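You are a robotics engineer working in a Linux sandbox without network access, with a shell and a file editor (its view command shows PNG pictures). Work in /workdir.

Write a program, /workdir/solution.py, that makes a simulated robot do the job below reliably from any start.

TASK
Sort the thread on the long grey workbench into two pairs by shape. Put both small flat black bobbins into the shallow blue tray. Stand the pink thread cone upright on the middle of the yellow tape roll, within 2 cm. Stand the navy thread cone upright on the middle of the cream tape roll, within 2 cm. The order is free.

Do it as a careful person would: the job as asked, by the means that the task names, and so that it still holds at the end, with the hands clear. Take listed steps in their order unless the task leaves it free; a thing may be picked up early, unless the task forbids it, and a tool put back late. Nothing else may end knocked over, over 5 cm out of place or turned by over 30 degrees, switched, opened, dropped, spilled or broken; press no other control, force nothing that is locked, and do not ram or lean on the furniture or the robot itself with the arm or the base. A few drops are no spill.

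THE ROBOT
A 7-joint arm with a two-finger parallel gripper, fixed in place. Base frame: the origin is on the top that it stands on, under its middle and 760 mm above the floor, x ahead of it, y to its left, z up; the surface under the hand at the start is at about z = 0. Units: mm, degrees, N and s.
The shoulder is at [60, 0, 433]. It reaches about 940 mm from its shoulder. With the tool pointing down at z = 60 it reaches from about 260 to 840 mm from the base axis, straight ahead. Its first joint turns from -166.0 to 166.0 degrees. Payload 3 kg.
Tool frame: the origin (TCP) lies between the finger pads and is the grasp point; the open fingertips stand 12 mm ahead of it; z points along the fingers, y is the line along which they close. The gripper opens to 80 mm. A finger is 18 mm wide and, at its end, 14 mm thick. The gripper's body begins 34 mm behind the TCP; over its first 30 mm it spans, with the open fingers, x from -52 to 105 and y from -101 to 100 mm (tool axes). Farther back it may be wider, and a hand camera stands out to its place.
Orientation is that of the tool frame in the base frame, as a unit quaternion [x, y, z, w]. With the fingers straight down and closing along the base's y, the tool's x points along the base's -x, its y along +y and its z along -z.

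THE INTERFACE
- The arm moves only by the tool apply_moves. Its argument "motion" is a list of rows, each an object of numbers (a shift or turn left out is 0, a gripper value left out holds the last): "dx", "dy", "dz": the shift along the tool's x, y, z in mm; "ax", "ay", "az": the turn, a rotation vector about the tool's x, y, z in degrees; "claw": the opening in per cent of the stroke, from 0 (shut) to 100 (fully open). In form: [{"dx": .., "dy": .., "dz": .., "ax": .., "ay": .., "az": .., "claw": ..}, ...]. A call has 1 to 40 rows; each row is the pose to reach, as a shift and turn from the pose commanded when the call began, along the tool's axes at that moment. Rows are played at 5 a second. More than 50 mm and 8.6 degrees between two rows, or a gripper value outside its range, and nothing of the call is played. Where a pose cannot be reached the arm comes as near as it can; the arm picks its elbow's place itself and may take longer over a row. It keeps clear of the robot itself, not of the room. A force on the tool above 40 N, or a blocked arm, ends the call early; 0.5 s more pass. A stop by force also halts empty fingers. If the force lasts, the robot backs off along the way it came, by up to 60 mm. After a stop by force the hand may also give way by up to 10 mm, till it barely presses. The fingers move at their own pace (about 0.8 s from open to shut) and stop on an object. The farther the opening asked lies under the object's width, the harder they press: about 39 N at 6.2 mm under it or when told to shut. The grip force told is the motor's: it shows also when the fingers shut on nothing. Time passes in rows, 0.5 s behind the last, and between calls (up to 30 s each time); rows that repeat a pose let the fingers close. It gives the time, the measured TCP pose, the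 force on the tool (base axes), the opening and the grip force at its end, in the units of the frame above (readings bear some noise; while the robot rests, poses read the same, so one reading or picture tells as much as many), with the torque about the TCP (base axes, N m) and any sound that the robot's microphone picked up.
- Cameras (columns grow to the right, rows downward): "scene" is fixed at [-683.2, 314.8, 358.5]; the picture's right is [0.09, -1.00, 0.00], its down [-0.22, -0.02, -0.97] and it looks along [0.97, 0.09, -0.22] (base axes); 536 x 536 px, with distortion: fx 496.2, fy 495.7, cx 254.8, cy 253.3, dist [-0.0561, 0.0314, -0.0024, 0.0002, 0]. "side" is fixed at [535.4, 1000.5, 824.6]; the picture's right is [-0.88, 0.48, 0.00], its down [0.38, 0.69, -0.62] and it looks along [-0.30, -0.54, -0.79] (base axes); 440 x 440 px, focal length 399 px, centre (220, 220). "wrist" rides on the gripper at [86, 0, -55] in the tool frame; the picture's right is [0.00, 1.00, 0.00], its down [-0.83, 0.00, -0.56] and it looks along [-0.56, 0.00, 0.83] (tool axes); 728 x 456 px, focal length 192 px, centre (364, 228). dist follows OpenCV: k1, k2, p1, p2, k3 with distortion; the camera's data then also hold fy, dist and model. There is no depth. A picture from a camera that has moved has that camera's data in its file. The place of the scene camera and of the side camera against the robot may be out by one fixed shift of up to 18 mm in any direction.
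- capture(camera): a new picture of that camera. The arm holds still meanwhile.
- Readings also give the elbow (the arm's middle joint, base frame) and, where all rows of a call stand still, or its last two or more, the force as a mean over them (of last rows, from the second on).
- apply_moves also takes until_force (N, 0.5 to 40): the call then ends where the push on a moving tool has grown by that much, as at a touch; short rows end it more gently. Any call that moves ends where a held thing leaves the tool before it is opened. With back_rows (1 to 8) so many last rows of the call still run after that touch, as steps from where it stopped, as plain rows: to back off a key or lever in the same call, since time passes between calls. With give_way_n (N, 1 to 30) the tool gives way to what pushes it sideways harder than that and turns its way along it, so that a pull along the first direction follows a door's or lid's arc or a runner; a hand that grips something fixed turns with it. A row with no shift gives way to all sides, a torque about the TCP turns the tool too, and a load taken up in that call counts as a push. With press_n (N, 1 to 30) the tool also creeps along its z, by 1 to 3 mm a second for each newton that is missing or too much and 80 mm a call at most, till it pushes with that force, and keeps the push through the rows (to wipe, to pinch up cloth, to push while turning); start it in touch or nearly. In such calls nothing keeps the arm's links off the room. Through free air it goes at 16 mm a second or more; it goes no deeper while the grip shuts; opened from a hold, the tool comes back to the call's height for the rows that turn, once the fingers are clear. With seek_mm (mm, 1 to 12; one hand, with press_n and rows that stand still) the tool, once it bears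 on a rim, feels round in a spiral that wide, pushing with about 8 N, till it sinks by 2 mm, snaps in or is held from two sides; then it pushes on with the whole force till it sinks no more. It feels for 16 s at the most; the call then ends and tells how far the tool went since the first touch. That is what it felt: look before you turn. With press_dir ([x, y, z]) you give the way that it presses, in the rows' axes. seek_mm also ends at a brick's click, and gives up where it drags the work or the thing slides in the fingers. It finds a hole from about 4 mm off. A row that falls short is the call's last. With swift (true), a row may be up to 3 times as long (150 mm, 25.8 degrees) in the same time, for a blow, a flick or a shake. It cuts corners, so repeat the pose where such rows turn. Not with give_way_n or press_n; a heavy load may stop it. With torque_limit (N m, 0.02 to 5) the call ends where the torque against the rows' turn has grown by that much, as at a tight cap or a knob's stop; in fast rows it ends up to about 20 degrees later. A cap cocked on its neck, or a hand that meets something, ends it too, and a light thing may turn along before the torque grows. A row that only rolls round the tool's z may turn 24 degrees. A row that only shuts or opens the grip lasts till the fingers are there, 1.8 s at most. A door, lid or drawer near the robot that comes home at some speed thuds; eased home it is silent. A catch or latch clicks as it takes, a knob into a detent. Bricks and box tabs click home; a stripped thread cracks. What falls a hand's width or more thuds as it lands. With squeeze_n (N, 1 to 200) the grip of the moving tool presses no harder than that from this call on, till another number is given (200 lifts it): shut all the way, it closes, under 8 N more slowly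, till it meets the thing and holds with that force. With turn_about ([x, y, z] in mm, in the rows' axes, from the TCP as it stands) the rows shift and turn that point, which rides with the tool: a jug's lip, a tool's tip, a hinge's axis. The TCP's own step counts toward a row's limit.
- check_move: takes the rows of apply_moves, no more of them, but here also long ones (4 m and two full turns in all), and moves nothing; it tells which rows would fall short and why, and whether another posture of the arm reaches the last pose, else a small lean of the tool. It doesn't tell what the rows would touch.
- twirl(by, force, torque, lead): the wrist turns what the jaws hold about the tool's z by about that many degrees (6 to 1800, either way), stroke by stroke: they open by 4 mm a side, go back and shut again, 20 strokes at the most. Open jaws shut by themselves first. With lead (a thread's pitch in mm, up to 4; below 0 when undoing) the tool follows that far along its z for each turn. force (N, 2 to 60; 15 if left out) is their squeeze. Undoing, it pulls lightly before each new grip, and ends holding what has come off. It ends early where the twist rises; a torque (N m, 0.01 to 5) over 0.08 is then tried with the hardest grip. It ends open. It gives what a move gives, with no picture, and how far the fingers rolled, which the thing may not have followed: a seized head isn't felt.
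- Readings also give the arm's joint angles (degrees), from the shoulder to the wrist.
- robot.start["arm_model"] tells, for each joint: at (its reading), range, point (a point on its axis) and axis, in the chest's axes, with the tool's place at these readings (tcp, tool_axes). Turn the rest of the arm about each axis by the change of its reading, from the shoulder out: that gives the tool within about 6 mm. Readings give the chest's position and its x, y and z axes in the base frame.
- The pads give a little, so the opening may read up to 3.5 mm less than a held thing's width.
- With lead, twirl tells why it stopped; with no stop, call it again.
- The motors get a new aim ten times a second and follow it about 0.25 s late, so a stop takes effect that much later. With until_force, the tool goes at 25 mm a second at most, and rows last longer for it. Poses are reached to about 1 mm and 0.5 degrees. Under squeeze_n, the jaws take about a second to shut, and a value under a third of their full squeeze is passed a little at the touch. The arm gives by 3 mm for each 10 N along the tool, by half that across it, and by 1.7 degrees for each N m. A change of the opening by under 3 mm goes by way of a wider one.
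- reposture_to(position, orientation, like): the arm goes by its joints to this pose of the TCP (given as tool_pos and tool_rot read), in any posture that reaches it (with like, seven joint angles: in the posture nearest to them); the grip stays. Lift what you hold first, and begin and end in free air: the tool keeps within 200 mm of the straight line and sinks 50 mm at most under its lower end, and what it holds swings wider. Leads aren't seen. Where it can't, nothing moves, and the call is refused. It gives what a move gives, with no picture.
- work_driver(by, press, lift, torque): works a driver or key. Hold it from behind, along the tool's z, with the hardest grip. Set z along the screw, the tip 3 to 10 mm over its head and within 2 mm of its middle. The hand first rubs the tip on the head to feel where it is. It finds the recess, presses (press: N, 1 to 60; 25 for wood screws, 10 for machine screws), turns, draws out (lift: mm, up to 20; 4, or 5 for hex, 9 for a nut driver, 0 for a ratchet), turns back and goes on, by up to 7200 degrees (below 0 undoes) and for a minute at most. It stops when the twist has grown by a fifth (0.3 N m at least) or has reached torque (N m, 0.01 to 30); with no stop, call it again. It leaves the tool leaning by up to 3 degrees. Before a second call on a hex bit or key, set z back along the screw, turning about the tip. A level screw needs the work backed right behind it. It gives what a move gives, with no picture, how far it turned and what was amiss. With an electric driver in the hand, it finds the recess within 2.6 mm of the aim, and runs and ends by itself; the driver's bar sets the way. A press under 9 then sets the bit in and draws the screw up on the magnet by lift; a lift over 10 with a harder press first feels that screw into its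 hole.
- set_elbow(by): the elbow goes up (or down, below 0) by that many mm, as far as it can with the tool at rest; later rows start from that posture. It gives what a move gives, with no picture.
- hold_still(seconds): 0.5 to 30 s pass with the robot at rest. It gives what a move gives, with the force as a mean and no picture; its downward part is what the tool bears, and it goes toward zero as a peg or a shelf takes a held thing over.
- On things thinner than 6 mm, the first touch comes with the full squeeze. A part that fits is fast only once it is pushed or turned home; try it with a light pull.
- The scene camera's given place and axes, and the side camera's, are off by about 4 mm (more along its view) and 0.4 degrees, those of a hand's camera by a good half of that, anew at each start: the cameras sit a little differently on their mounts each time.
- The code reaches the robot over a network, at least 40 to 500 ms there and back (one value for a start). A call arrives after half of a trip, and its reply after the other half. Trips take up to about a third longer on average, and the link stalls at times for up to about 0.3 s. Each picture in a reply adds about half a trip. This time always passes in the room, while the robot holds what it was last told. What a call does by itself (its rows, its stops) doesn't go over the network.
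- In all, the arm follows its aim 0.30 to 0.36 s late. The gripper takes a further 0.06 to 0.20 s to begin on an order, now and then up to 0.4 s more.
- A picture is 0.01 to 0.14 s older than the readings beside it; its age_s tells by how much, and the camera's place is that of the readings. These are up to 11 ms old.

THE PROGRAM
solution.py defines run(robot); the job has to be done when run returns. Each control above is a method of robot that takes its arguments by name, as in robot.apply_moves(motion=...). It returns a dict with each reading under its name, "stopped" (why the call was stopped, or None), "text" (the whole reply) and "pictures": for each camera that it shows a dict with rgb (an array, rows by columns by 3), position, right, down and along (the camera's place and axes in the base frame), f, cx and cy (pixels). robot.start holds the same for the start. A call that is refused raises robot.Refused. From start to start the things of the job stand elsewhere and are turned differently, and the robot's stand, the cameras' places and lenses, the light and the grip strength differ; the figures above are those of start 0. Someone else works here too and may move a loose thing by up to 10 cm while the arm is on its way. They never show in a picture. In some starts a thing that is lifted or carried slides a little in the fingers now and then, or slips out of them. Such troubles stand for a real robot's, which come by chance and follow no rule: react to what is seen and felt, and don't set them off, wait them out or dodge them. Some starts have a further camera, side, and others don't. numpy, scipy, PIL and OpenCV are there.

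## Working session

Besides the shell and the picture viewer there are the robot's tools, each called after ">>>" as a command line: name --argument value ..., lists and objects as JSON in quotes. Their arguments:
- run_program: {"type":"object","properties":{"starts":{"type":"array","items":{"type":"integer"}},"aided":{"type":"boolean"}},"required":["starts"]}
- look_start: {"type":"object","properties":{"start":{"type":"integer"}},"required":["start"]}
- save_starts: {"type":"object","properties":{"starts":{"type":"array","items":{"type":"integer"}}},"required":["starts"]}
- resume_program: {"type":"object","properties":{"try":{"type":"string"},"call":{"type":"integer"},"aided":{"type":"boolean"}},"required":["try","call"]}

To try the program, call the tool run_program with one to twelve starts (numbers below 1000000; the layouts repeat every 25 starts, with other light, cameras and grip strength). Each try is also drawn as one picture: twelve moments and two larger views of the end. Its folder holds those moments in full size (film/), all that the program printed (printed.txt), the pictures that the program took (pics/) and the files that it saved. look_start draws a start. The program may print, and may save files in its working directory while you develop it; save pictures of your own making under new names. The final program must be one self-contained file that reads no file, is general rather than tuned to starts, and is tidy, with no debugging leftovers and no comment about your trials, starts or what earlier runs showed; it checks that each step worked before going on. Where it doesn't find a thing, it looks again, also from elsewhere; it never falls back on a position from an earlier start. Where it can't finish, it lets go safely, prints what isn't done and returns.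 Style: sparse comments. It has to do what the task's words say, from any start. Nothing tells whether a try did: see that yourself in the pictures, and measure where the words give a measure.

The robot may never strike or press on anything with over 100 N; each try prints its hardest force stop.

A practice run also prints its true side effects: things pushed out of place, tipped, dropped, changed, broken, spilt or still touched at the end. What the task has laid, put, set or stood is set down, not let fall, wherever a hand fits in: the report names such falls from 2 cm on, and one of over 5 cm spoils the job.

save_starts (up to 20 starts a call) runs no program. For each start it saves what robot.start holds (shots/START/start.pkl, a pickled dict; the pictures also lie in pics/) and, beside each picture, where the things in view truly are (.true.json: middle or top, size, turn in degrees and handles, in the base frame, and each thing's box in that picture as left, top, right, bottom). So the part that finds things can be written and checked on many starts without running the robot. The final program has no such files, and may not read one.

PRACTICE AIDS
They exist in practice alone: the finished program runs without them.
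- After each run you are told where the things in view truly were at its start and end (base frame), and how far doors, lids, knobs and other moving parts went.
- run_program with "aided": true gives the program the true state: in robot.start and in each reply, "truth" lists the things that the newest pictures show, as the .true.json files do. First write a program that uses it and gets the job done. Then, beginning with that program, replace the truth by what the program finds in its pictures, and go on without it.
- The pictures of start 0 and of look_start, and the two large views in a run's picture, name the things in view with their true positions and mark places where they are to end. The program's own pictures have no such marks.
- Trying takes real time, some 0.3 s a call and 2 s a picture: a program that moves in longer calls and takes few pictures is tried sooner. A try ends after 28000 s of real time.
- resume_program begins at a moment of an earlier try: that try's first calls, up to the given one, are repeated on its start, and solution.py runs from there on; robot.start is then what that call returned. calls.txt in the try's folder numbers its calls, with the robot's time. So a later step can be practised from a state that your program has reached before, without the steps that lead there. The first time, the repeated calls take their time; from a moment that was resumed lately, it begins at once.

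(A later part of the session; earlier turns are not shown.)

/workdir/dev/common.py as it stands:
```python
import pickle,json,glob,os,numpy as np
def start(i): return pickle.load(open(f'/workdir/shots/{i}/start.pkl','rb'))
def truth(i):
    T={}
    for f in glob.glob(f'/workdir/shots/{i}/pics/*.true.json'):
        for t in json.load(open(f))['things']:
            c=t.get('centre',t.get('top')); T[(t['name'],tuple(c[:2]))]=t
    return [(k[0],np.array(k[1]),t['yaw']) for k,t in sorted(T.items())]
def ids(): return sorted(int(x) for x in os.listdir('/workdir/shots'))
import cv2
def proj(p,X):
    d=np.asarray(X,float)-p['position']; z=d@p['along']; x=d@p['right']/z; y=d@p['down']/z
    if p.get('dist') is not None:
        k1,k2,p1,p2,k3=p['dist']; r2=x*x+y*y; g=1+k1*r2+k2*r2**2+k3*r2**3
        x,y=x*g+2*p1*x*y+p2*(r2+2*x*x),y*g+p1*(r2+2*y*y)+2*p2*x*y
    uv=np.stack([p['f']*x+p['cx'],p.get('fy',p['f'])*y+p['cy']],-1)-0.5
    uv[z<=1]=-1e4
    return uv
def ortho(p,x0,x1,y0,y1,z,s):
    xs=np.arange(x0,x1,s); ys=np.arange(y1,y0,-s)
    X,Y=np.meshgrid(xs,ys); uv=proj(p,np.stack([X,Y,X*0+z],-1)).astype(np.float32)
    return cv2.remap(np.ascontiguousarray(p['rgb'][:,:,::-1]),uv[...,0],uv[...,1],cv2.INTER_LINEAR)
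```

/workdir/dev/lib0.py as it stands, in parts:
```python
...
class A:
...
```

View /workdir/pics/z.png

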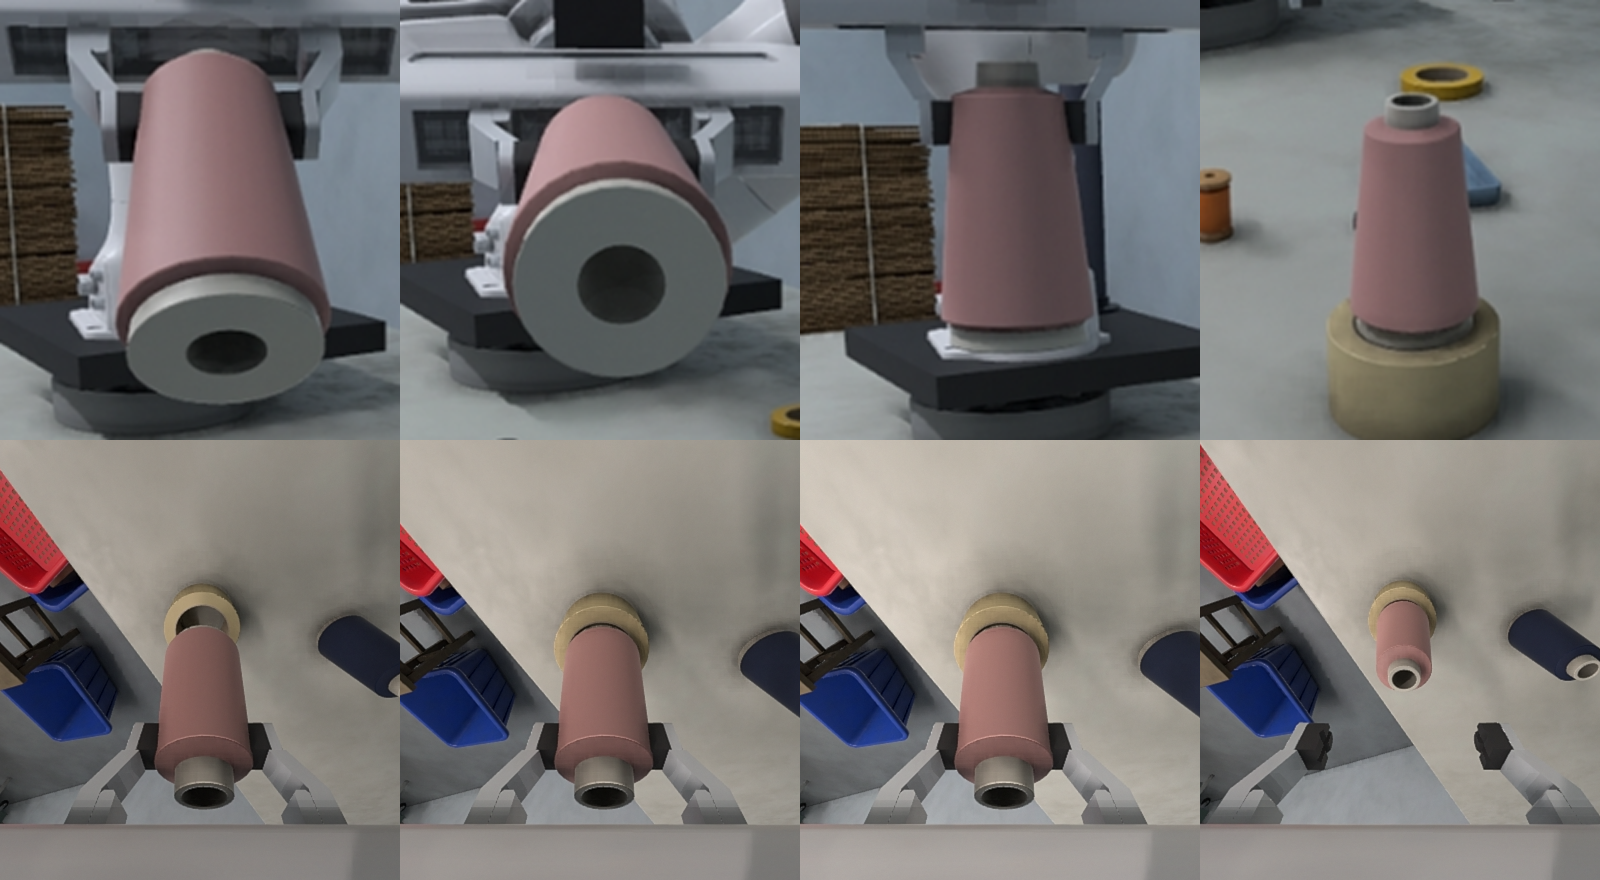

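```bash
cd /workdir/dev; python3 -c "
from common import *
from scipy.spatial.transform import Rotation as Rot
c=[]
for i in ids():
    s=start(i)
    for k in ('scene','side'):
        p=s['pictures'][k]; d=np.array(s['tool_pos'])+[0,0,60]-p['position']; n=np.linalg.norm(d); uv=proj(p,np.array([s['tool_pos']])+[0,0,110])[0]
        if 0<uv[0]<500 and uv[1]>0: c.append((abs(d[1])/n,i,k,round(n/p['f'],2)))
c.sort(reverse=True); print(c[:6])
def plane(p,pos,R,ax):
    a=np.arange(-130,130,.5); z=np.arange(-200,30,.5); A,Z=np.meshgrid(a,z)
    uv=proj(p,pos+A[...,None]*R[:,ax]+Z[...,None]*R[:,2]).astype(np.float32)
    im=cv2.remap(np.ascontiguousarray(p['rgb'][:,:,::-1]),uv[...,0],uv[...,1],cv2.INTER_CUBIC)
    for k in range(20,520,40):
        for l in range(0,460,40): cv2.circle(im,(k,l),1,(0,0,255) if k!=260 and l!=400 else (0,255,0),-1)
    return im
ims=[]
for _,i,k,_ in c[:2]:
    s=start(i); ims.append(plane(s['pictures'][k],np.array(s['tool_pos']),Rot.from_quat(s['tool_rot']).as_matrix(),0))
s=start(0); ims.append(plane(s['pictures']['scene'],np.array(s['tool_pos']),Rot.from_quat(s['tool_rot']).as_matrix(),1))
cv2.imwrite('../pics/z.png',np.hstack(ims))
"
```

```text
[(np.float64(0.9804626874953862), 2, 'scene', np.float64(1.45)), (np.float64(0.9529365355566453), 20, 'scene', np.float64(1.81)), (np.float64(0.9517146430919451), 5, 'scene', np.float64(1.56)), (np.float64(0.9509949155541488), 9, 'scene', np.float64(1.13)), (np.float64(0.9506928229849332), 17, 'scene', np.float64(1.96)), (np.float64(0.9487009758436873), 7, 'scene', np.float64(2.52))]
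```

View /workdir/pics/z.png

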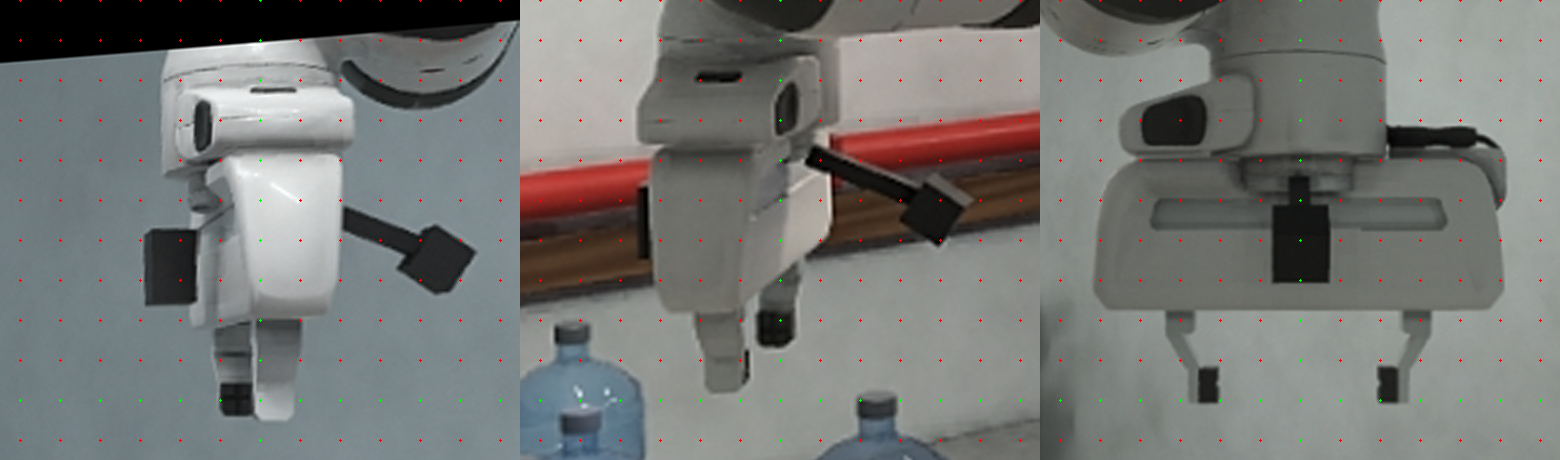

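```bash
cd /workdir/dev; cat > col.py <<'E'
from common import *
S={'pink':[(0,55),(10,40),(10,70)],'navy':[(0,55),(10,40),(10,70)],'yell':[(32,14)],'mask':[(35,45)],'bobb':[(0,2),(15,2),(25,2)],'thre':[(5,22),(8,43)],'full':[(6,10)]}
a=np.linspace(0,2*np.pi,12,endpoint=False)
ring=lambda c,r,z:np.c_[c[0]+r*np.cos(a),c[1]+r*np.sin(a),0*a+z]
out={k:[] for k in S}; B=[]
for i in ids():
    p=start(i)['pictures']['wrist']; im=p['rgb'].astype(float)
    def get(X):
        uv=np.round(proj(p,X)).astype(int); ok=(uv[:,0]>=0)&(uv[:,0]<728)&(uv[:,1]>=0)&(uv[:,1]<275)
        return im[uv[ok,1],uv[ok,0]]
    T=truth(i); b=np.vstack([get(ring(c,70,0)) for n,c,y in T])
    if len(b)<10: continue
    b=np.median(b,0); B.append(b)
    for n,c,y in T:
        v=get(np.vstack([ring(c,r,z) for r,z in S[n[:4]]]))
        if len(v)>=12*len(S[n[:4]]):
            l=np.log((np.median(v,0)+6)/(b+6)); out[n[:4]].append([l[0]-l[1],l[2]-l[1],l[1]])
np.set_printoptions(precision=2,suppress=True)
B=np.array(B); print('bench',np.percentile(np.c_[np.log(B[:,0]/B[:,1]),np.log(B[:,2]/B[:,1]),B[:,1]],[0,10,50,90,100],axis=0).T)
for k,v in out.items(): print(k,len(v),*np.percentile(v,[0,10,50,90,100],axis=0).T)
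E
python3 col.py
```

```text
bench [[ -0.1   -0.06  -0.01   0.02   0.04]
 [ -0.12  -0.1   -0.07  -0.01   0.02]
 [117.   125.2  140.   163.3  183.5 ]]
pink 23 [0.15 0.22 0.26 0.29 0.29] [-0.02 -0.01  0.01  0.03  0.03] [-0.59 -0.59 -0.26 -0.06 -0.03]
navy 20 [-0.16 -0.15 -0.11 -0.06 -0.02] [-0.05  0.22  0.34  0.36  0.38] [-1.51 -1.41 -1.29 -1.04 -0.76]
yell 13 [0.16 0.17 0.23 0.26 0.28] [-2.18 -1.98 -1.5  -0.64 -0.4 ] [-0.39 -0.33  0.01  0.15  0.18]
mask 16 [0.05 0.05 0.07 0.09 0.1 ] [-0.21 -0.2  -0.19 -0.13 -0.11] [-0.1  -0.05  0.06  0.09  0.1 ]
bobb 24 [-0.24 -0.23 -0.2  -0.18 -0.16] [0.17 0.17 0.19 0.2  0.22] [-0.43 -0.33 -0.23 -0.17 -0.13]
thre 22 [0.22 0.23 0.25 0.34 0.56] [-0.69 -0.32 -0.3  -0.28 -0.24] [-0.55 -0.37 -0.24 -0.14 -0.11]
full 48 [-0.08 -0.07 -0.03  0.02  0.04] [-0.05  0.01  0.03  0.05  0.08] [-0.63 -0.59 -0.39  0.24  0.62]
```

```bash
cd /workdir/dev; python3 -c "
from common import *
ims=[]
C={'pink':(180,150,255),'navy':(120,20,20),'yell':(0,220,255),'mask':(150,210,230),'bobb':(255,160,60),'thre':(0,110,255),'full':(0,0,0)}
for i in range(25):
    im=ortho(start(i)['pictures']['side'],-400,1200,-900,1000,0,5)
    f=lambda x,y:(int((x+400)/5),int((1000-y)/5))
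    cv2.rectangle(im,f(-200,215),f(145,-130),(0,0,255),1); cv2.circle(im,f(60,0),100,(0,255,0),1)
    for n,c,y in truth(i): cv2.circle(im,f(*c),3 if n[:4] in('full','thre') else 7,C[n[:4]],-1)
    cv2.drawMarker(im,f(*start(i)['tool_pos'][:2]),(255,255,255))
    cv2.putText(im,str(i),(5,20),0,.7,(255,255,255),2); ims.append(im)
ims+=[im*0]*3
cv2.imwrite('../pics/z.png',cv2.resize(np.vstack([np.hstack(ims[k:k+7]) for k in range(0,28,7)]),None,fx=.8,fy=.8,interpolation=cv2.INTER_AREA))
"
```

```text
(no output)
```

View /workdir/pics/z.png

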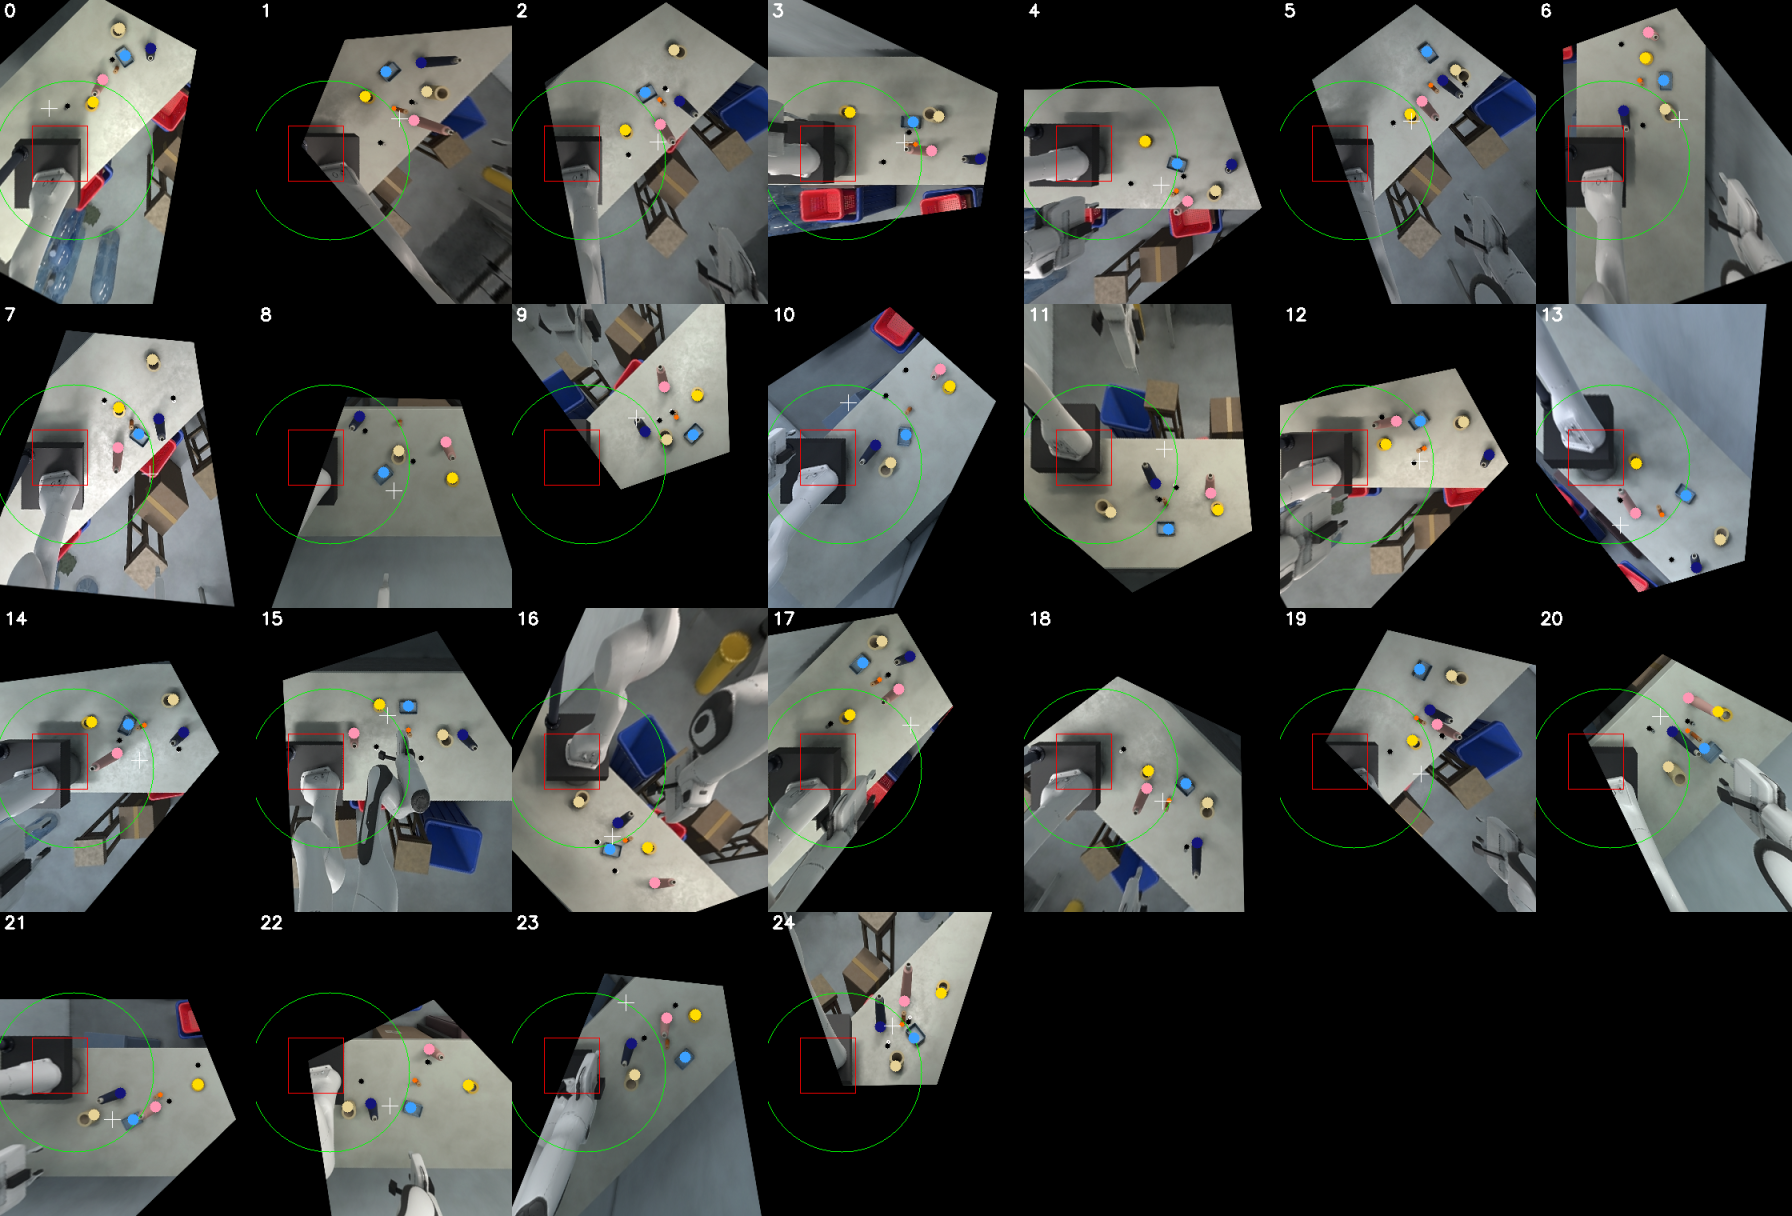

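```bash
cd /workdir/dev; cat > p0_head.py <<'E'
"""Sorts the thread: both bobbins into the tray, each cone upright on its tape roll."""
import itertools

import cv2
import numpy as np
from scipy.ndimage import map_coordinates
from scipy.optimize import minimize
from scipy.spatial.transform import Rotation

UP = np.array([0.0, 0.0, 1.0])
SHOULDER = np.array([60.0, 0.0, 433.0])
PLATE = np.array([[-200.0, -132.0, 68.0], [147.0, 217.0, 101.0]])
BOBBINS = ("first bobbin", "second bobbin")
ROLL_FOR = {"pink cone": "yellow roll", "navy cone": "cream roll"}

# Outlines of the round things as (radius, height) rings.
THREAD = ((29.5, 9.0), (31.0, 11.0), (21.0, 96.0), (12.5, 99.0))
PROFILE = {
    "pink cone": THREAD,
    "navy cone": THREAD,
    "yellow roll": ((39.0, 0.5), (39.0, 14.0)),
    "cream roll": ((43.0, 0.5), (43.0, 45.0)),
    "spool": ((13.0, 0.5), (14.0, 43.0)),
    "first bobbin": ((11.0, 0.0), (11.0, 10.0)),
    "second bobbin": ((11.0, 0.0), (11.0, 10.0)),
}
CONE_CORE = ((28.0, 0.0), (12.0, 109.0))
HOLE = {"yellow roll": 25.0, "cream roll": 28.0}
TRAY_HALF = np.array([55.0, 37.5])
TRAY_FLOOR, TRAY_RIM = 2.0, 16.0
COLOURED = ("yellow roll", "cream roll", "pink cone", "navy cone", "tray", "spool")


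# Geometry

def norm(v):
    return np.linalg.norm(v, axis=-1)


def ramp(x, zero, one):
    return np.clip((x - zero) / (one - zero), 0.0, 1.0)


def wrap(degrees, low=-180.0):
    return (degrees - low) % 360.0 + low


def direction(degrees):
    angle = np.radians(degrees)
    return np.stack([np.cos(angle), np.sin(angle), 0.0 * angle], -1)


def angle_of(v):
    return np.degrees(np.arctan2(v[..., 1], v[..., 0]))


def bearing(point):
    return angle_of(point[..., :2] - SHOULDER[:2])


def radius_of(point):
    return norm(point[..., :2] - SHOULDER[:2])


def turn(axis, degrees):
    return Rotation.from_euler(axis, degrees, degrees=True).as_matrix()


def ring(radius, height, count=60):
    return radius * direction(np.arange(count) * 360.0 / count) + height * UP


def corners(low, high):
    return np.array(list(itertools.product(*zip(low, high))), float)


def in_work_area(point):
    on_plate = np.all((point[:2] > PLATE[0, :2]) & (point[:2] < PLATE[1, :2]))
    return radius_of(point) < 1050 and abs(bearing(point)) < 140 and not on_plate


class Thing:
    """A thing's pose: the middle of its foot, and its axes."""

    def __init__(self, name, foot, axes=None):
        self.name = name
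        self.foot = np.array(foot, float)
        self.axes = np.eye(3) if axes is None else axes
        self.is_cone = name in ROLL_FOR
        self.doubt = 20.0

    @classmethod
    def lying(cls, name, middle, heading):
        droop, height, half = (6.7, 25.8, 54.0) if name in ROLL_FOR else (0.0, 11.0, 5.0)
        axes = turn("z", heading) @ turn("y", 90.0 + droop)
        return cls(name, np.r_[middle[:2], height] - half * axes[:, 2], axes)

    @property
    def axis(self):
        return self.axes[:, 2]

    @property
    def height(self):
        if self.is_cone:
            return CONE_CORE[-1][1]
        return TRAY_RIM if self.name == "tray" else PROFILE[self.name][-1][1]

    @property
    def middle(self):
        return self.foot + self.axis * self.height / 2

    @property
    def tilt(self):
        return np.degrees(np.arccos(np.clip(self.axis[2], -1, 1)))

    def placed(self, points):
        return self.foot + points @ self.axes.T

    def body(self, whole=False):
        """Points whose hull is the coloured part, or the whole."""
        if self.name == "tray":
            round_off = ring(1.0, 0.0, 24) @ turn("z", 7.5)
            core = np.sign(round_off) * np.r_[TRAY_HALF - 7.0, 0.0]
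            return self.placed(np.vstack([core + 5 * round_off + UP, core + 7 * round_off + 15.5 * UP]))
        rings = PROFILE[self.name] + (CONE_CORE if whole and self.is_cone else ())
        return self.placed(np.vstack([ring(*r) for r in rings]))

    def hole(self):
        return self.placed(ring(HOLE[self.name], self.height))

    def outlines(self):
        """Convex outlines, each with the side on which the thing's colour lies."""
        return [(self.body(), 1.0)] + ([(self.hole(), -1.0)] if self.name in HOLE else [])

    def moved(self, step):
        spin = Rotation.from_rotvec(step[3:], degrees=True).as_matrix()
        return type(self)(self.name, self.middle + step[:3] + spin @ (self.foot - self.middle), spin @ self.axes)


class Pads(Thing):
    """The dark pads of the open fingers."""

    height = 0.0

    def outlines(self):
        return [(self.placed(corners((-8.7, 40.0 * side, -5.5), (8.7, 49.0 * side, 12.0))), 1.0) for side in (1, -1)]

E
cat > p1_vision.py <<'E'

# Seeing

class View:
    """One picture with its camera and a likelihood map for each colour."""

    def __init__(self, picture, hand=None):
        self.rgb = np.asarray(picture["rgb"], np.float32)
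        self.size = self.rgb.shape[:2]
        self.position = np.array(picture["position"], float)
        self.axes = np.array([picture["right"], picture["down"], picture["along"]], float)
        self.focal = np.array([picture["f"], picture.get("fy") or picture["f"]], float)
        self.centre = np.array([picture["cx"], picture["cy"]], float) - 0.5
        self.dist = np.zeros(5) if picture.get("dist") is None else np.array(picture["dist"], float)
        self.hand = hand
        log = np.log(cv2.GaussianBlur(self.rgb, (0, 0), 0.7) + 6.0)
        self.colour = np.dstack([log[..., 0] - log[..., 1], log[..., 2] - log[..., 1], log[..., 1]])
        self.maps = {}
        self.robot_mask = np.zeros(self.size, np.uint8)

    def project(self, points):
        local = (points - self.position) @ self.axes.T
        xy = local[..., :2] / np.maximum(local[..., 2:], 5.0)
        r2 = np.minimum((xy ** 2).sum(-1, keepdims=True), 1.0)
        return xy * (1 + self.dist[0] * r2 + self.dist[1] * r2 ** 2) * self.focal + self.centre

    def rays(self, pixels):
        xy = (pixels - self.centre) / self.focal
        r2 = np.minimum((xy ** 2).sum(-1, keepdims=True), 1.0)
        xy = xy / (1 + self.dist[0] * r2 + self.dist[1] * r2 ** 2)
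        return xy @ self.axes[:2] + self.axes[2]

    def ground(self, pixels, height):
        rays = self.rays(pixels)
        return self.position + rays * (height - self.position[2]) / np.minimum(rays[..., 2:], -1e-3)

    def mm_per_pixel(self, point):
        return max((point - self.position) @ self.axes[2], 5.0) / self.focal[0]

    def paint(self, mask, points, grow=0, value=1):
        hull = cv2.convexHull(np.round(np.clip(self.project(points), -2e4, 2e4) * 8).astype(np.int32))
        cv2.fillConvexPoly(mask, hull, value, shift=3)
        if grow:
            cv2.polylines(mask, [hull], True, value, 2 * grow + 1, shift=3)
        return mask

    def sample(self, image, pixels):
        return map_coordinates(image, [pixels[..., 1], pixels[..., 0]], order=1, mode="nearest", output=float)

    def shows(self, pixels, hidden):
        inside = np.all((pixels > 1) & (pixels < np.array(self.size[::-1]) - 2), -1)
        return inside & (self.sample(hidden, pixels) < 0.01)

    def mask_robot(self):
        mask = np.zeros(self.size, np.uint8)
        self.paint(mask, corners(*PLATE))
        if self.hand is not None:
            tcp, axes, gap = self.hand
            for side in (1, -1):
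                tip = corners((-10, side * (gap / 2 - 1), -7), (10, side * (gap / 2 + 16), 13))
                root = corners((-12, side * (gap / 2 + 6), -38), (12, side * (gap / 2 + 28), -24))
                self.paint(mask, tcp + np.vstack([tip, root]) @ axes.T, 2)
            mask[int(self.project(tcp + axes @ [21.0, 0.0, -32.0])[1]):] = 1
        self.robot_mask = mask

    def grey_pixels(self):
        self.mask_robot()
        pixels = np.mgrid[0:self.size[1]:6, 0:self.size[0]:6].reshape(2, -1).T
        colour = self.colour[pixels[:, 1], pixels[:, 0]]
        radius = radius_of(self.ground(pixels, 0.0))
        free = self.robot_mask[pixels[:, 1], pixels[:, 0]] == 0
        return colour[free & (radius > 250) & (radius < 950) & (norm(colour[:, :2] + 0.03) < 0.2)]

    def classify(self, tint):
        """Makes the colour maps, given the tint that the bench has in this camera."""
        grey = self.grey_pixels()
        bench = grey[norm(grey[:, :2] - tint) < 0.04]
        level = np.median(bench[:, 2] if len(bench) > 30 else self.colour[..., 2])
        red, blue, light = np.moveaxis(self.colour - np.r_[tint, level].astype(np.float32), -1, 0)
        self.maps = {
            "pink cone": ramp(red, 0.08, 0.16) * ramp(red, 0.75, 0.6) * ramp(blue + 0.5 * red, -0.03, 0.03),
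            "navy cone": ramp(blue - 0.3 * red, 0.15, 0.24) * ramp(blue, 0.75, 0.6) * ramp(light, -0.45, -0.7),
            "yellow roll": ramp(-blue - 1.6 * red, 0.12, 0.3) * ramp(-blue, 0.4, 0.55) * ramp(red, 0.05, 0.1),
            "cream roll": ramp(-blue - red, 0.035, 0.075) * ramp(red - blue, 0.09, 0.16) * ramp(-blue, 0.7, 0.55)
            * ramp(red, 0.22, 0.17),
            "tray": ramp(blue - red, 0.18, 0.28) * ramp(-red, 0.07, 0.12) * ramp(blue, 0.48, 0.38)
            * ramp(blue + 1.5 * red, 0.12, 0.04),
            "spool": ramp(red, 0.13, 0.19) * ramp(-blue - 0.5 * red, 0.0, 0.06) * ramp(blue + 2.2 * red, -0.05, 0.1),
            "bench": ramp(np.hypot(red, blue), 0.1, 0.06) * ramp(light, -0.9, -0.6),
            "neutral": ramp(np.hypot(red + 0.03, blue - 0.05), 0.24, 0.15),
        }

    def hidden(self, thing, others):
        """The pixels in which the robot or a nearer thing may cover this thing."""
        mask = self.robot_mask.copy()
        distance = norm(thing.middle - self.position)
        for other in others:
            if other.name in (thing.name, "tray") or (other.name in BOBBINS and thing.name in BOBBINS):
                continue
            stacked = norm((other.middle - thing.middle)[:2]) < 30
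            nearer = norm(np.r_[other.middle[:2], thing.middle[2]] - self.position) < distance
            if other.middle[2] > thing.middle[2] if stacked else nearer or other.foot[2] > thing.height:
                cover = self.paint(np.zeros_like(mask), other.body(whole=True), 2)
                mask |= self.paint(cover, other.hole(), value=0) if other.name in HOLE else cover
        return mask


def bench_tint(views):
    """The bench is the brighter and warmer of the greys around the work."""
    grey = np.vstack([view.grey_pixels() for view in views])
    if len(grey) < 20:
        return np.array([-0.01, -0.06])
    grey = grey[grey[:, 2] >= np.percentile(grey[:, 2], 40)]
    return np.median(grey[grey[:, 1] <= np.percentile(grey[:, 1], 80), :2], axis=0)


def outline_points(view, points):
    """Evenly spread points of a convex outline, with their outward normals in the picture."""
    pixels = view.project(points)
    order = cv2.convexHull(pixels.astype(np.float32), returnPoints=False)[:, 0]
    order = np.r_[order, order[0]]
    sides = np.diff(pixels[order], axis=0)
    run = np.r_[0.0, np.cumsum(norm(sides) + 1e-9)]
    count = int(np.clip(run[-1] / 2.5, 16, 120))
    at = (np.arange(count) + 0.5) * run[-1] / count
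    side = np.searchsorted(run, at) - 1
    share = ((at - run[side]) / np.diff(run)[side])[:, None]
    spots = points[order[side]] * (1 - share) + points[order[side + 1]] * share
    normals = sides[side][:, ::-1] * [1, -1] / np.diff(run)[side, None]
    return spots, normals


def find_edges(view, thing, hidden, span):
    """For points of the outline: how far along the normal the colour's edge lies, and how clear it is."""
    parts = [(outline_points(view, points), sign) for points, sign in thing.outlines()]
    spots = np.vstack([part[0] for part, _ in parts])
    normals = np.vstack([part[1] * sign for part, sign in parts])
    offsets = np.arange(-span - 3.0, span + 3.01, 0.5)
    pixels = view.project(spots)[:, None] + normals[:, None] * offsets[:, None]
    likely = view.sample(view.maps[thing.name], pixels)
    rgb = np.stack([view.sample(view.rgb[..., k], pixels) for k in range(3)], -1)
    shown = view.shows(pixels, hidden)
    fall = np.maximum(likely[:, :-8] - likely[:, 8:], 0) * shown[:, :-8] * shown[:, 8:]
    strength = fall * norm(rgb[:, 3:-5] - rgb[:, 5:-3])
    offsets = offsets[4:-4]
    best = np.argmax(strength / (1 + (offsets / span) ** 2), 1)
    peak = strength ** 2 * (np.abs(offsets - offsets[best, None]) < 1.1) + 1e-12
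    return spots, normals, (peak @ offsets) / peak.sum(1), fall[np.arange(len(best)), best]


def fit(thing, views, masks, free):
    """Moves a thing till its outline lies on the edges; free lists which of x, y, z and the turns may change."""
    for reach in (14.0, 10.0, 7.0, 4.0, 2.5, 2.0, 2.0):
        matrix, vector = 0.02 * np.eye(len(free)), np.zeros(len(free))
        for view, hidden in zip(views, masks):
            span = np.round(np.clip(reach / view.mm_per_pixel(thing.middle), 2, 24))
            spots, normals, miss, weight = find_edges(view, thing, hidden, span)
            weight = weight / (1 + (miss / (0.35 * span)) ** 2)
            flows = [np.eye(3)[k] if k < 3 else np.radians(np.cross(np.eye(3)[k - 3], spots - thing.middle))
                     for k in free]
            slopes = np.array([((view.project(spots + flow) - view.project(spots)) * normals).sum(1)
                               for flow in flows])
            matrix += (slopes * weight) @ slopes.T
            vector += (slopes * weight) @ miss
        step = np.zeros(6)
        step[list(free)] = np.clip(np.linalg.solve(matrix, vector), -reach, reach)
        thing = thing.moved(step)
    return thing


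def colour_match(thing, view, hidden):
    """How well the colour fills the outline and ends there, and how much of the thing is in view."""
    pixels = view.project(thing.body())
    area = cv2.contourArea(cv2.convexHull(pixels.astype(np.float32)))
    if (thing.middle - view.position) @ view.axes[2] < 30 or area < 10:
        return 0.0, 0.0
    inside = view.paint(np.zeros_like(hidden), thing.body())
    band = int(max(2, 0.1 * np.sqrt(area)))
    outside = view.paint(np.zeros_like(hidden), thing.body(), band + 1) > view.paint(inside.copy(), thing.body(), 1)
    seen = min(1.0, np.count_nonzero(inside > hidden) / area)
    if thing.name in HOLE:
        view.paint(inside, thing.hole(), value=0)
    inner, outer = view.maps[thing.name][inside > hidden], view.maps[thing.name][outside > hidden]
    if min(len(inner), len(outer)) < 8:
        return 0.0, 0.0
    return inner.mean() - outer.mean(), seen


def bobbin_patch(thing, view, hidden):
    """Returns a function that tells how well a bobbin's pose explains the pixels here, and the share in view."""
    rim = view.project(thing.body())
    seen = view.shows(rim, hidden).mean()
    if seen < 0.6 or (thing.middle - view.position) @ view.axes[2] < 30:
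        return None, 0.0
    near = np.vstack([ring(19.0, z, 20) for z in (-2.0, 2 * thing.middle[2] + 2)]) + thing.middle * [1, 1, 0]
    rows, columns = np.nonzero(view.paint(np.zeros_like(hidden), near, 1) > hidden)
    thin = max(1, len(rows) // 900)
    rows, columns = rows[::thin], columns[::thin]
    plain = np.maximum(view.maps["neutral"], view.maps["tray"])[rows, columns] > 0.3
    if plain.mean() < 0.6:
        return (lambda pose: 0.0), seen
    rows, columns = rows[plain], columns[plain]
    pixels = np.c_[columns, rows].astype(float)
    rays = view.rays(pixels)
    grey = view.rgb[rows, columns].mean(1)
    backdrop = np.c_[np.ones(len(grey)), pixels - pixels.mean(0), view.maps["tray"][rows, columns]]
    spread = np.var(grey - backdrop @ np.linalg.lstsq(backdrop, grey, rcond=None)[0])
    soft = 0.5 * view.mm_per_pixel(thing.middle)

    def explain(pose):
        eye, sight = (view.position - pose.foot) @ pose.axes, rays @ pose.axes
        sight = sight[:, :2] / np.where(np.abs(sight[:, 2:]) < 1e-4, 1e-4, sight[:, 2:])
        near_face, far_face = (eye[:2] + sight * (z - eye[2]) for z in ((10, 0) if eye[2] > 5 else (0, 10)))
        across = far_face - near_face
        share = np.clip(-(near_face * across).sum(1) / ((across ** 2).sum(1) + 1e-9), 0, 1)
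        off_face, off_body = norm(near_face), norm(near_face + share[:, None] * across)
        body, face, hole = (0.5 + 0.5 * np.tanh(d / (2 * soft)) for d in (11 - off_body, 11 - off_face, 3 - off_face))
        shade = np.exp(-np.maximum(norm(far_face) - 11, 0) / 6) * (1 - body)
        basis = np.c_[backdrop * (1 - body)[:, None], shade, face - hole, body - face + hole]
        levels = np.linalg.solve(basis.T @ basis + 1e-3 * np.eye(7), basis.T @ grey)
        around = np.average(grey, weights=1.001 - body)
        left = np.mean((grey - basis @ levels) ** 2) + (0.025 * around) ** 2
        return (1 - left / (spread + (0.025 * around) ** 2)) * ramp(levels[-1] / around, 0.85, 0.55)

    return explain, seen


def match(thing, view, hidden):
    if thing.name not in BOBBINS:
        return colour_match(thing, view, hidden)
    explain, seen = bobbin_patch(thing, view, hidden)
    return (explain(thing) if seen else 0.0), seen


def fit_bobbin(thing, views, masks):
    patches = [explain for explain, seen in (bobbin_patch(thing, *pair) for pair in zip(views, masks)) if seen]
    free = np.eye(6)[[0, 1]] if thing.tilt < 45 else np.diag([1.0, 1, 0, 0, 0, 8])[[0, 1, 5]]

    def cost(step):
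        pose = thing.moved(step @ free)
        return -sum(explain(pose) for explain in patches)

    if not patches:
        return thing
    first = min((np.pad(s, (0, len(free) - 2)) for s in itertools.product((0, -3.5, 3.5, -7, 7), repeat=2)), key=cost)
    if cost(first) > -0.15:
        return thing
    simplex = first + np.vstack([np.zeros(len(free)), 2 * np.eye(len(free))])
    options = {"initial_simplex": simplex, "xatol": 0.1, "fatol": 0.01, "maxfev": 70}
    return thing.moved(minimize(cost, first, method="Nelder-Mead", options=options).x @ free)


def in_tray(point, tray, margin=0.0):
    return bool(np.all(np.abs((point - tray.foot) @ tray.axes)[:2] < TRAY_HALF - margin))


def bobbin_spots(view):
    """Places on the bench where the picture has a small dark feature."""
    light = view.colour[..., 2]
    pixels = np.dstack(np.meshgrid(np.arange(view.size[1]), np.arange(view.size[0]))).astype(float)
    width = 22.0 * view.focal[0] / ((view.ground(pixels, 8.0) - view.position) @ view.axes[2])
    dark = np.zeros_like(light)
    for size in (65, 33, 17, 9):
        dark = np.where(width < size * 0.8, cv2.morphologyEx(light, cv2.MORPH_BLACKHAT, np.ones((size, size))), dark)
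    dark = dark * view.maps["neutral"] * (view.robot_mask == 0)
    support = np.maximum(view.maps["bench"], view.maps["tray"])
    peaks = (dark > 0.22) & (dark == cv2.dilate(dark, np.ones((5, 5))))
    spots = []
    for spot in view.ground(pixels[peaks], 8.0)[np.argsort(-dark[peaks])]:
        spot = spot * [1, 1, 0]
        if in_work_area(spot) and all(norm(spot - other) > 9 for other in spots):
            around = view.project(spot + ring(26.0, 4.0, 24))
            if view.sample(support, around).mean() > 0.45:
                spots.append(spot)
    return spots[:40]


def guesses(name, view, others):
    """Rough poses for a thing from the blobs of its colour."""
    if name in BOBBINS:
        return [Thing(name, spot) for spot in bobbin_spots(view)]
    blobs = ((view.maps[name] > 0.5) & (view.robot_mask == 0)).astype(np.uint8)
    blobs = cv2.morphologyEx(blobs, cv2.MORPH_OPEN, np.ones((2, 2)))
    contours = cv2.findContours(blobs, cv2.RETR_EXTERNAL, cv2.CHAIN_APPROX_NONE)[0]
    half = Thing(name, np.zeros(3)).height / 2
    found = []
    for contour in contours:
        area = cv2.contourArea(cv2.convexHull(contour))
        if area < 20:
            continue
        pixels = contour[:, 0].astype(float)
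        (x, y), (length, width), heading = cv2.minAreaRect(view.ground(pixels, half)[:, :2].astype(np.float32))
        heading += 90 * (width > length)
        if name in ROLL_FOR:
            x, y, _ = view.ground(pixels.mean(0), half)
        guess = Thing(name, [x, y, 0.0], turn("z", heading))
        expected = cv2.contourArea(cv2.convexHull(view.project(guess.body()).astype(np.float32)))
        if not in_work_area(guess.foot) or not 0.25 * expected < area < 3.0 * expected:
            continue
        poses = [guess]
        if guess.is_cone:
            poses += [Thing(name, roll.foot + roll.height * UP) for roll in others
                      if roll.name in HOLE and norm(roll.foot - guess.foot) < 40 + 2 * roll.height]
            middle = np.array(cv2.minAreaRect(view.ground(pixels, 26.0)[:, :2].astype(np.float32))[0])
            poses += [Thing.lying(name, middle, heading + k) for k in range(0, 360, 60)]
        found.append((abs(np.log(area / expected)), poses))
    return [pose for _, poses in sorted(found, key=lambda item: item[0])[:4] for pose in poses]


def settle(guess, views, others):
    """Fits a guess to the views; returns the pose, its score and how much of it was seen in all."""
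    masks = [view.hidden(guess, others) for view in views]
    if guess.name in BOBBINS:
        floor = TRAY_FLOOR * any(other.name == "tray" and in_tray(guess.middle, other) for other in others)
        thing = fit_bobbin(guess.moved(np.r_[0, 0, floor - guess.body()[:, 2].min(), 0, 0, 0]), views, masks)
    else:
        thing = fit(guess, views, masks, (0, 1, 5) if guess.name == "tray" or guess.tilt > 45 else (0, 1))
    scores, seen = np.array([match(thing, view, view.hidden(thing, others)) for view in views]).T
    if seen.sum() == 0 or not in_work_area(thing.middle):
        return thing, 0.0, seen.sum()
    grain = np.array([view.mm_per_pixel(thing.middle) for view in views])
    slant = np.array([norm(thing.middle - view.position) / max(view.position[2], 1.0) for view in views])
    thing.doubt = np.min(grain * slant / np.maximum(seen, 0.01) ** 2)
    return thing, np.average(scores, weights=seen ** 2 / grain), seen.sum()


def search(name, views, others):
    """All poses at which the views show such a thing, as (pose, score, seen), the best first."""
    found = []
    for view in views:
        for guess in guesses(name, view, others):
            if any(norm((guess.middle - thing.middle)[:2]) < (12 if name in BOBBINS else 60) and score > 0.8
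                   for thing, score, _ in found):
                continue
            result = settle(guess, [view], others)
            if result[1] > 0.4:
                found.append(settle(result[0], views, others) if len(views) > 1 else result)
    return sorted(found, key=lambda result: -result[1] - 0.1 * min(result[2], 1.5))

E
cat > t_start.py <<'E'
import sys,time
from common import start,truth,ids
exec(open('p0_head.py').read()+open('p1_vision.py').read())
from scipy.spatial.transform import Rotation as Rot
cam=sys.argv[1]
N={'pink cone':'pink','navy cone':'navy','yellow roll':'yell','cream roll':'mask','tray':'bobb','spool':'thre','first bobbin':'full'}
for i in ids():
    t0=time.time();s=start(i); v=View(s['pictures'][cam],(np.array(s['tool_pos']),Rot.from_quat(s['tool_rot']).as_matrix(),80) if cam=='wrist' else None)
    v.classify(bench_tint([v])); T=truth(i); o=[]; others=[]
    for n in COLOURED+BOBBINS[:1]:
        r=search(n,[v],others); tr=[c for m,c,y in T if m[:4]==N[n]]
        f=lambda x:'%.2f/%.0f%s'%(x[1],min([norm(x[0].foot[:2]-c) for c in tr] or [-1]),'L' if x[0].tilt>45 else '')
        o.append(n[:2]+' '+(' '.join(f(x) for x in r[:3 if n in BOBBINS else 1]) if r else '-'))
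        if r and r[0][1]>.6: others.append(r[0][0])
    print(i,' | '.join(o),'%.1fs'%(time.time()-t0))
E
python3 t_start.py wrist
```

```text
0 ye 0.83/1 | cr 0.88/7 | pi 0.97/4 | na - | tr - | sp - | fi 0.79/2 0.8s
1 ye - | cr 0.85/5 | pi 0.84/3 | na 0.84/4 | tr 0.90/7 | sp 0.85/2 | fi 0.88/2 0.83/1 0.5s
2 ye - | cr 0.93/5 | pi 0.82/6 | na 0.77/73L | tr 0.94/4 | sp 0.84/3 | fi 0.92/4 0.87/2 0.50/191 0.8s
3 ye 0.80/1088 | cr 0.89/4 | pi 0.90/3 | na 0.86/91L | tr 0.91/2 | sp 0.83/3 | fi 0.89/1 0.88/1 0.5s
4 ye 0.86/1 | cr 0.80/3 | pi 0.87/4 | na 0.82/81L | tr 0.89/3 | sp 0.82/3 | fi 0.91/3 0.83/3 0.5s
5 ye 0.88/2 | cr - | pi 0.84/1 | na 0.80/71L | tr 0.87/3 | sp 0.83/1 | fi 0.90/1 0.85/2 0.6s
6 ye - | cr 0.82/2 | pi - | na - | tr 0.94/4 | sp - | fi 0.41/408 0.9s
7 ye 0.88/5 | cr 0.93/8 | pi 0.95/4 | na 0.79/69L | tr 0.90/4 | sp 0.84/-1 | fi 0.91/4 0.8s
8 ye 0.75/2 | cr 0.84/2 | pi 0.80/7 | na - | tr 0.90/2 | sp 0.76/-1 | fi 0.89/1 0.59/201 0.58/201 0.7s
9 ye 0.66/2 | cr 0.93/2 | pi 0.87/2 | na 0.61/2 | tr 0.82/2 | sp 0.71/2 | fi 0.93/1 0.93/1 0.67/355 0.6s
10 ye 0.60/11 | cr 0.42/4 | pi 0.97/14 | na 0.82/5 | tr 0.69/26 | sp 0.71/-1 | fi 0.89/6 1.0s
11 ye 0.65/3 | cr - | pi 0.84/31L | na 0.73/69L | tr 0.90/3 | sp 0.82/-1 | fi 0.86/1 0.9s
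12 ye - | cr 0.88/4 | pi 0.80/2 | na 0.81/10L | tr 0.91/2 | sp 0.84/1 | fi 0.82/2 0.42/336 0.7s
13 ye 0.83/4 | cr 0.84/4 | pi 0.85/3 | na 0.68/389 | tr 0.86/4 | sp 0.80/3 | fi 0.85/6 0.85/2 0.8s
14 ye - | cr 0.89/4 | pi 0.69/6 | na 0.86/77L | tr 0.94/4 | sp 0.80/2 | fi 0.96/5 0.91/3 0.6s
15 ye 0.87/3 | cr 0.88/1 | pi - | na 0.77/0 | tr 0.91/6 | sp 0.74/2 | fi 0.93/3 0.91/4 0.6s
16 ye - | cr - | pi 0.87/9 | na 0.40/3 | tr 0.89/0 | sp 0.67/2 | fi 0.94/1 0.88/3 0.72/225 0.8s
17 ye - | cr - | pi 0.80/2 | na 0.90/2 | tr - | sp - | fi 0.93/4 0.6s
18 ye 0.88/4 | cr 0.92/0 | pi 0.62/10 | na 0.84/5 | tr 0.91/1 | sp 0.88/3 | fi 0.93/4 0.6s
19 ye 0.88/3 | cr 0.96/11 | pi 0.90/6 | na 0.85/7 | tr 0.44/503 | sp 0.87/5 | fi 0.92/4 0.7s
20 ye 0.72/2 | cr 0.93/5 | pi 0.90/2 | na 0.73/70L | tr 0.77/3 | sp 0.78/2 | fi 0.93/4 0.89/2 0.44/380 0.7s
21 ye 0.58/10 | cr 0.84/2 | pi 0.88/2 | na 0.68/69L | tr 0.91/4 | sp 0.79/4 | fi 0.43/401 0.42/517 0.42/400 0.8s
22 ye 0.57/4 | cr - | pi 0.90/5 | na 0.67/495L | tr 0.89/3 | sp 0.70/3 | fi 0.86/2 0.76/4 0.54/186 1.0s
23 ye 0.68/5 | cr 0.91/5 | pi 0.89/5 | na 0.77/2 | tr 0.66/19 | sp 0.77/-1 | fi 0.90/3 0.86/2 0.9s
24 ye 0.72/3 | cr 0.92/2 | pi 0.84/3 | na 0.42/493 | tr 0.88/1 | sp 0.81/2 | fi 0.95/1 0.92/2 0.60/297 0.6s
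25 ye - | cr - | pi - | na 0.84/2 | tr 0.89/4 | sp 0.87/-1 | fi 0.88/3 0.5s
30 ye 0.88/1 | cr - | pi 0.79/1 | na 0.80/69L | tr 0.89/5 | sp 0.84/4 | fi 0.92/2 0.9s
38 ye 0.83/1 | cr 0.87/2 | pi 0.67/6 | na - | tr 0.88/1 | sp 0.80/1 | fi 0.95/4 0.91/2 0.8s
55 ye 0.89/2 | cr - | pi 0.81/2 | na 0.81/69L | tr 0.87/7 | sp 0.84/5 | fi 0.91/1 0.91/3 0.56/383 0.9s
63 ye - | cr 0.90/2 | pi - | na 0.87/3 | tr 0.93/2 | sp 0.84/3 | fi 0.89/3 0.6s
1003 ye - | cr 0.92/6 | pi 0.83/5 | na 0.80/4 | tr 0.94/5 | sp 0.90/5 | fi 0.90/4 0.90/4 0.7s
1005 ye 0.46/2 | cr 0.56/3 | pi 0.84/4 | na 0.74/29L | tr 0.86/3 | sp 0.75/3 | fi 0.89/2 0.84/4 0.60/234 0.9s
1013 ye 0.76/3 | cr 0.76/10 | pi 0.89/1 | na 0.80/93L | tr - | sp 0.72/-1 | fi 0.94/5 0.91/2 0.46/258 1.0s
```

```bash
cd /workdir/dev; cat > t2.py <<'E'
import sys,time,pickle
from common import start,truth,ids
exec(open('p0_head.py').read()+open('p1_vision.py').read())
from scipy.spatial.transform import Rotation as Rot
rows=[]
for n,key,ii in [('navy cone','navy',[2,5,7,11,12,14,9,20]),('pink cone','pink',[14,18,38,11,12,2,8,30])]:
  a=[];b=[]
  for i in ii:
    s=start(i); v=View(s['pictures']['wrist'],(np.array(s['tool_pos']),Rot.from_quat(s['tool_rot']).as_matrix(),80)); v.classify(bench_tint([v]))
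    c=[c for m,c,y in truth(i) if m[:4]==key][0]; t,sc,se=settle(Thing(n,np.r_[c,0]),[v],[])
    px=v.project(t.body()); ce=(px.min(0)+px.max(0))/2; k=200/(np.ptp(px,axis=0).max()*1.6); M=np.array([[k,0,100-k*ce[0]],[0,k,100-k*ce[1]]])
    im=cv2.warpAffine((255*(v.rgb[...,::-1]/255)**.7).astype(np.uint8),M,(200,200)); m=cv2.warpAffine(np.dstack([(v.maps[n]*255).astype(np.uint8)]*3),M,(200,200))
    h=cv2.convexHull((((px-ce)*k+100)*8).astype(np.int32)); cv2.polylines(m,[h],True,(0,0,255),1,cv2.LINE_AA,3);cv2.polylines(im,[h],True,(0,255,0),1,cv2.LINE_AA,3)
    cv2.putText(m,'%d %.2f'%(i,sc),(3,15),0,.5,(0,255,0)); a.append(im); b.append(m)
  rows+=[np.hstack(a),np.hstack(b)]
cv2.imwrite('../pics/z.png',np.vstack(rows))
E
python3 t2.py
```

```text
(no output)
```

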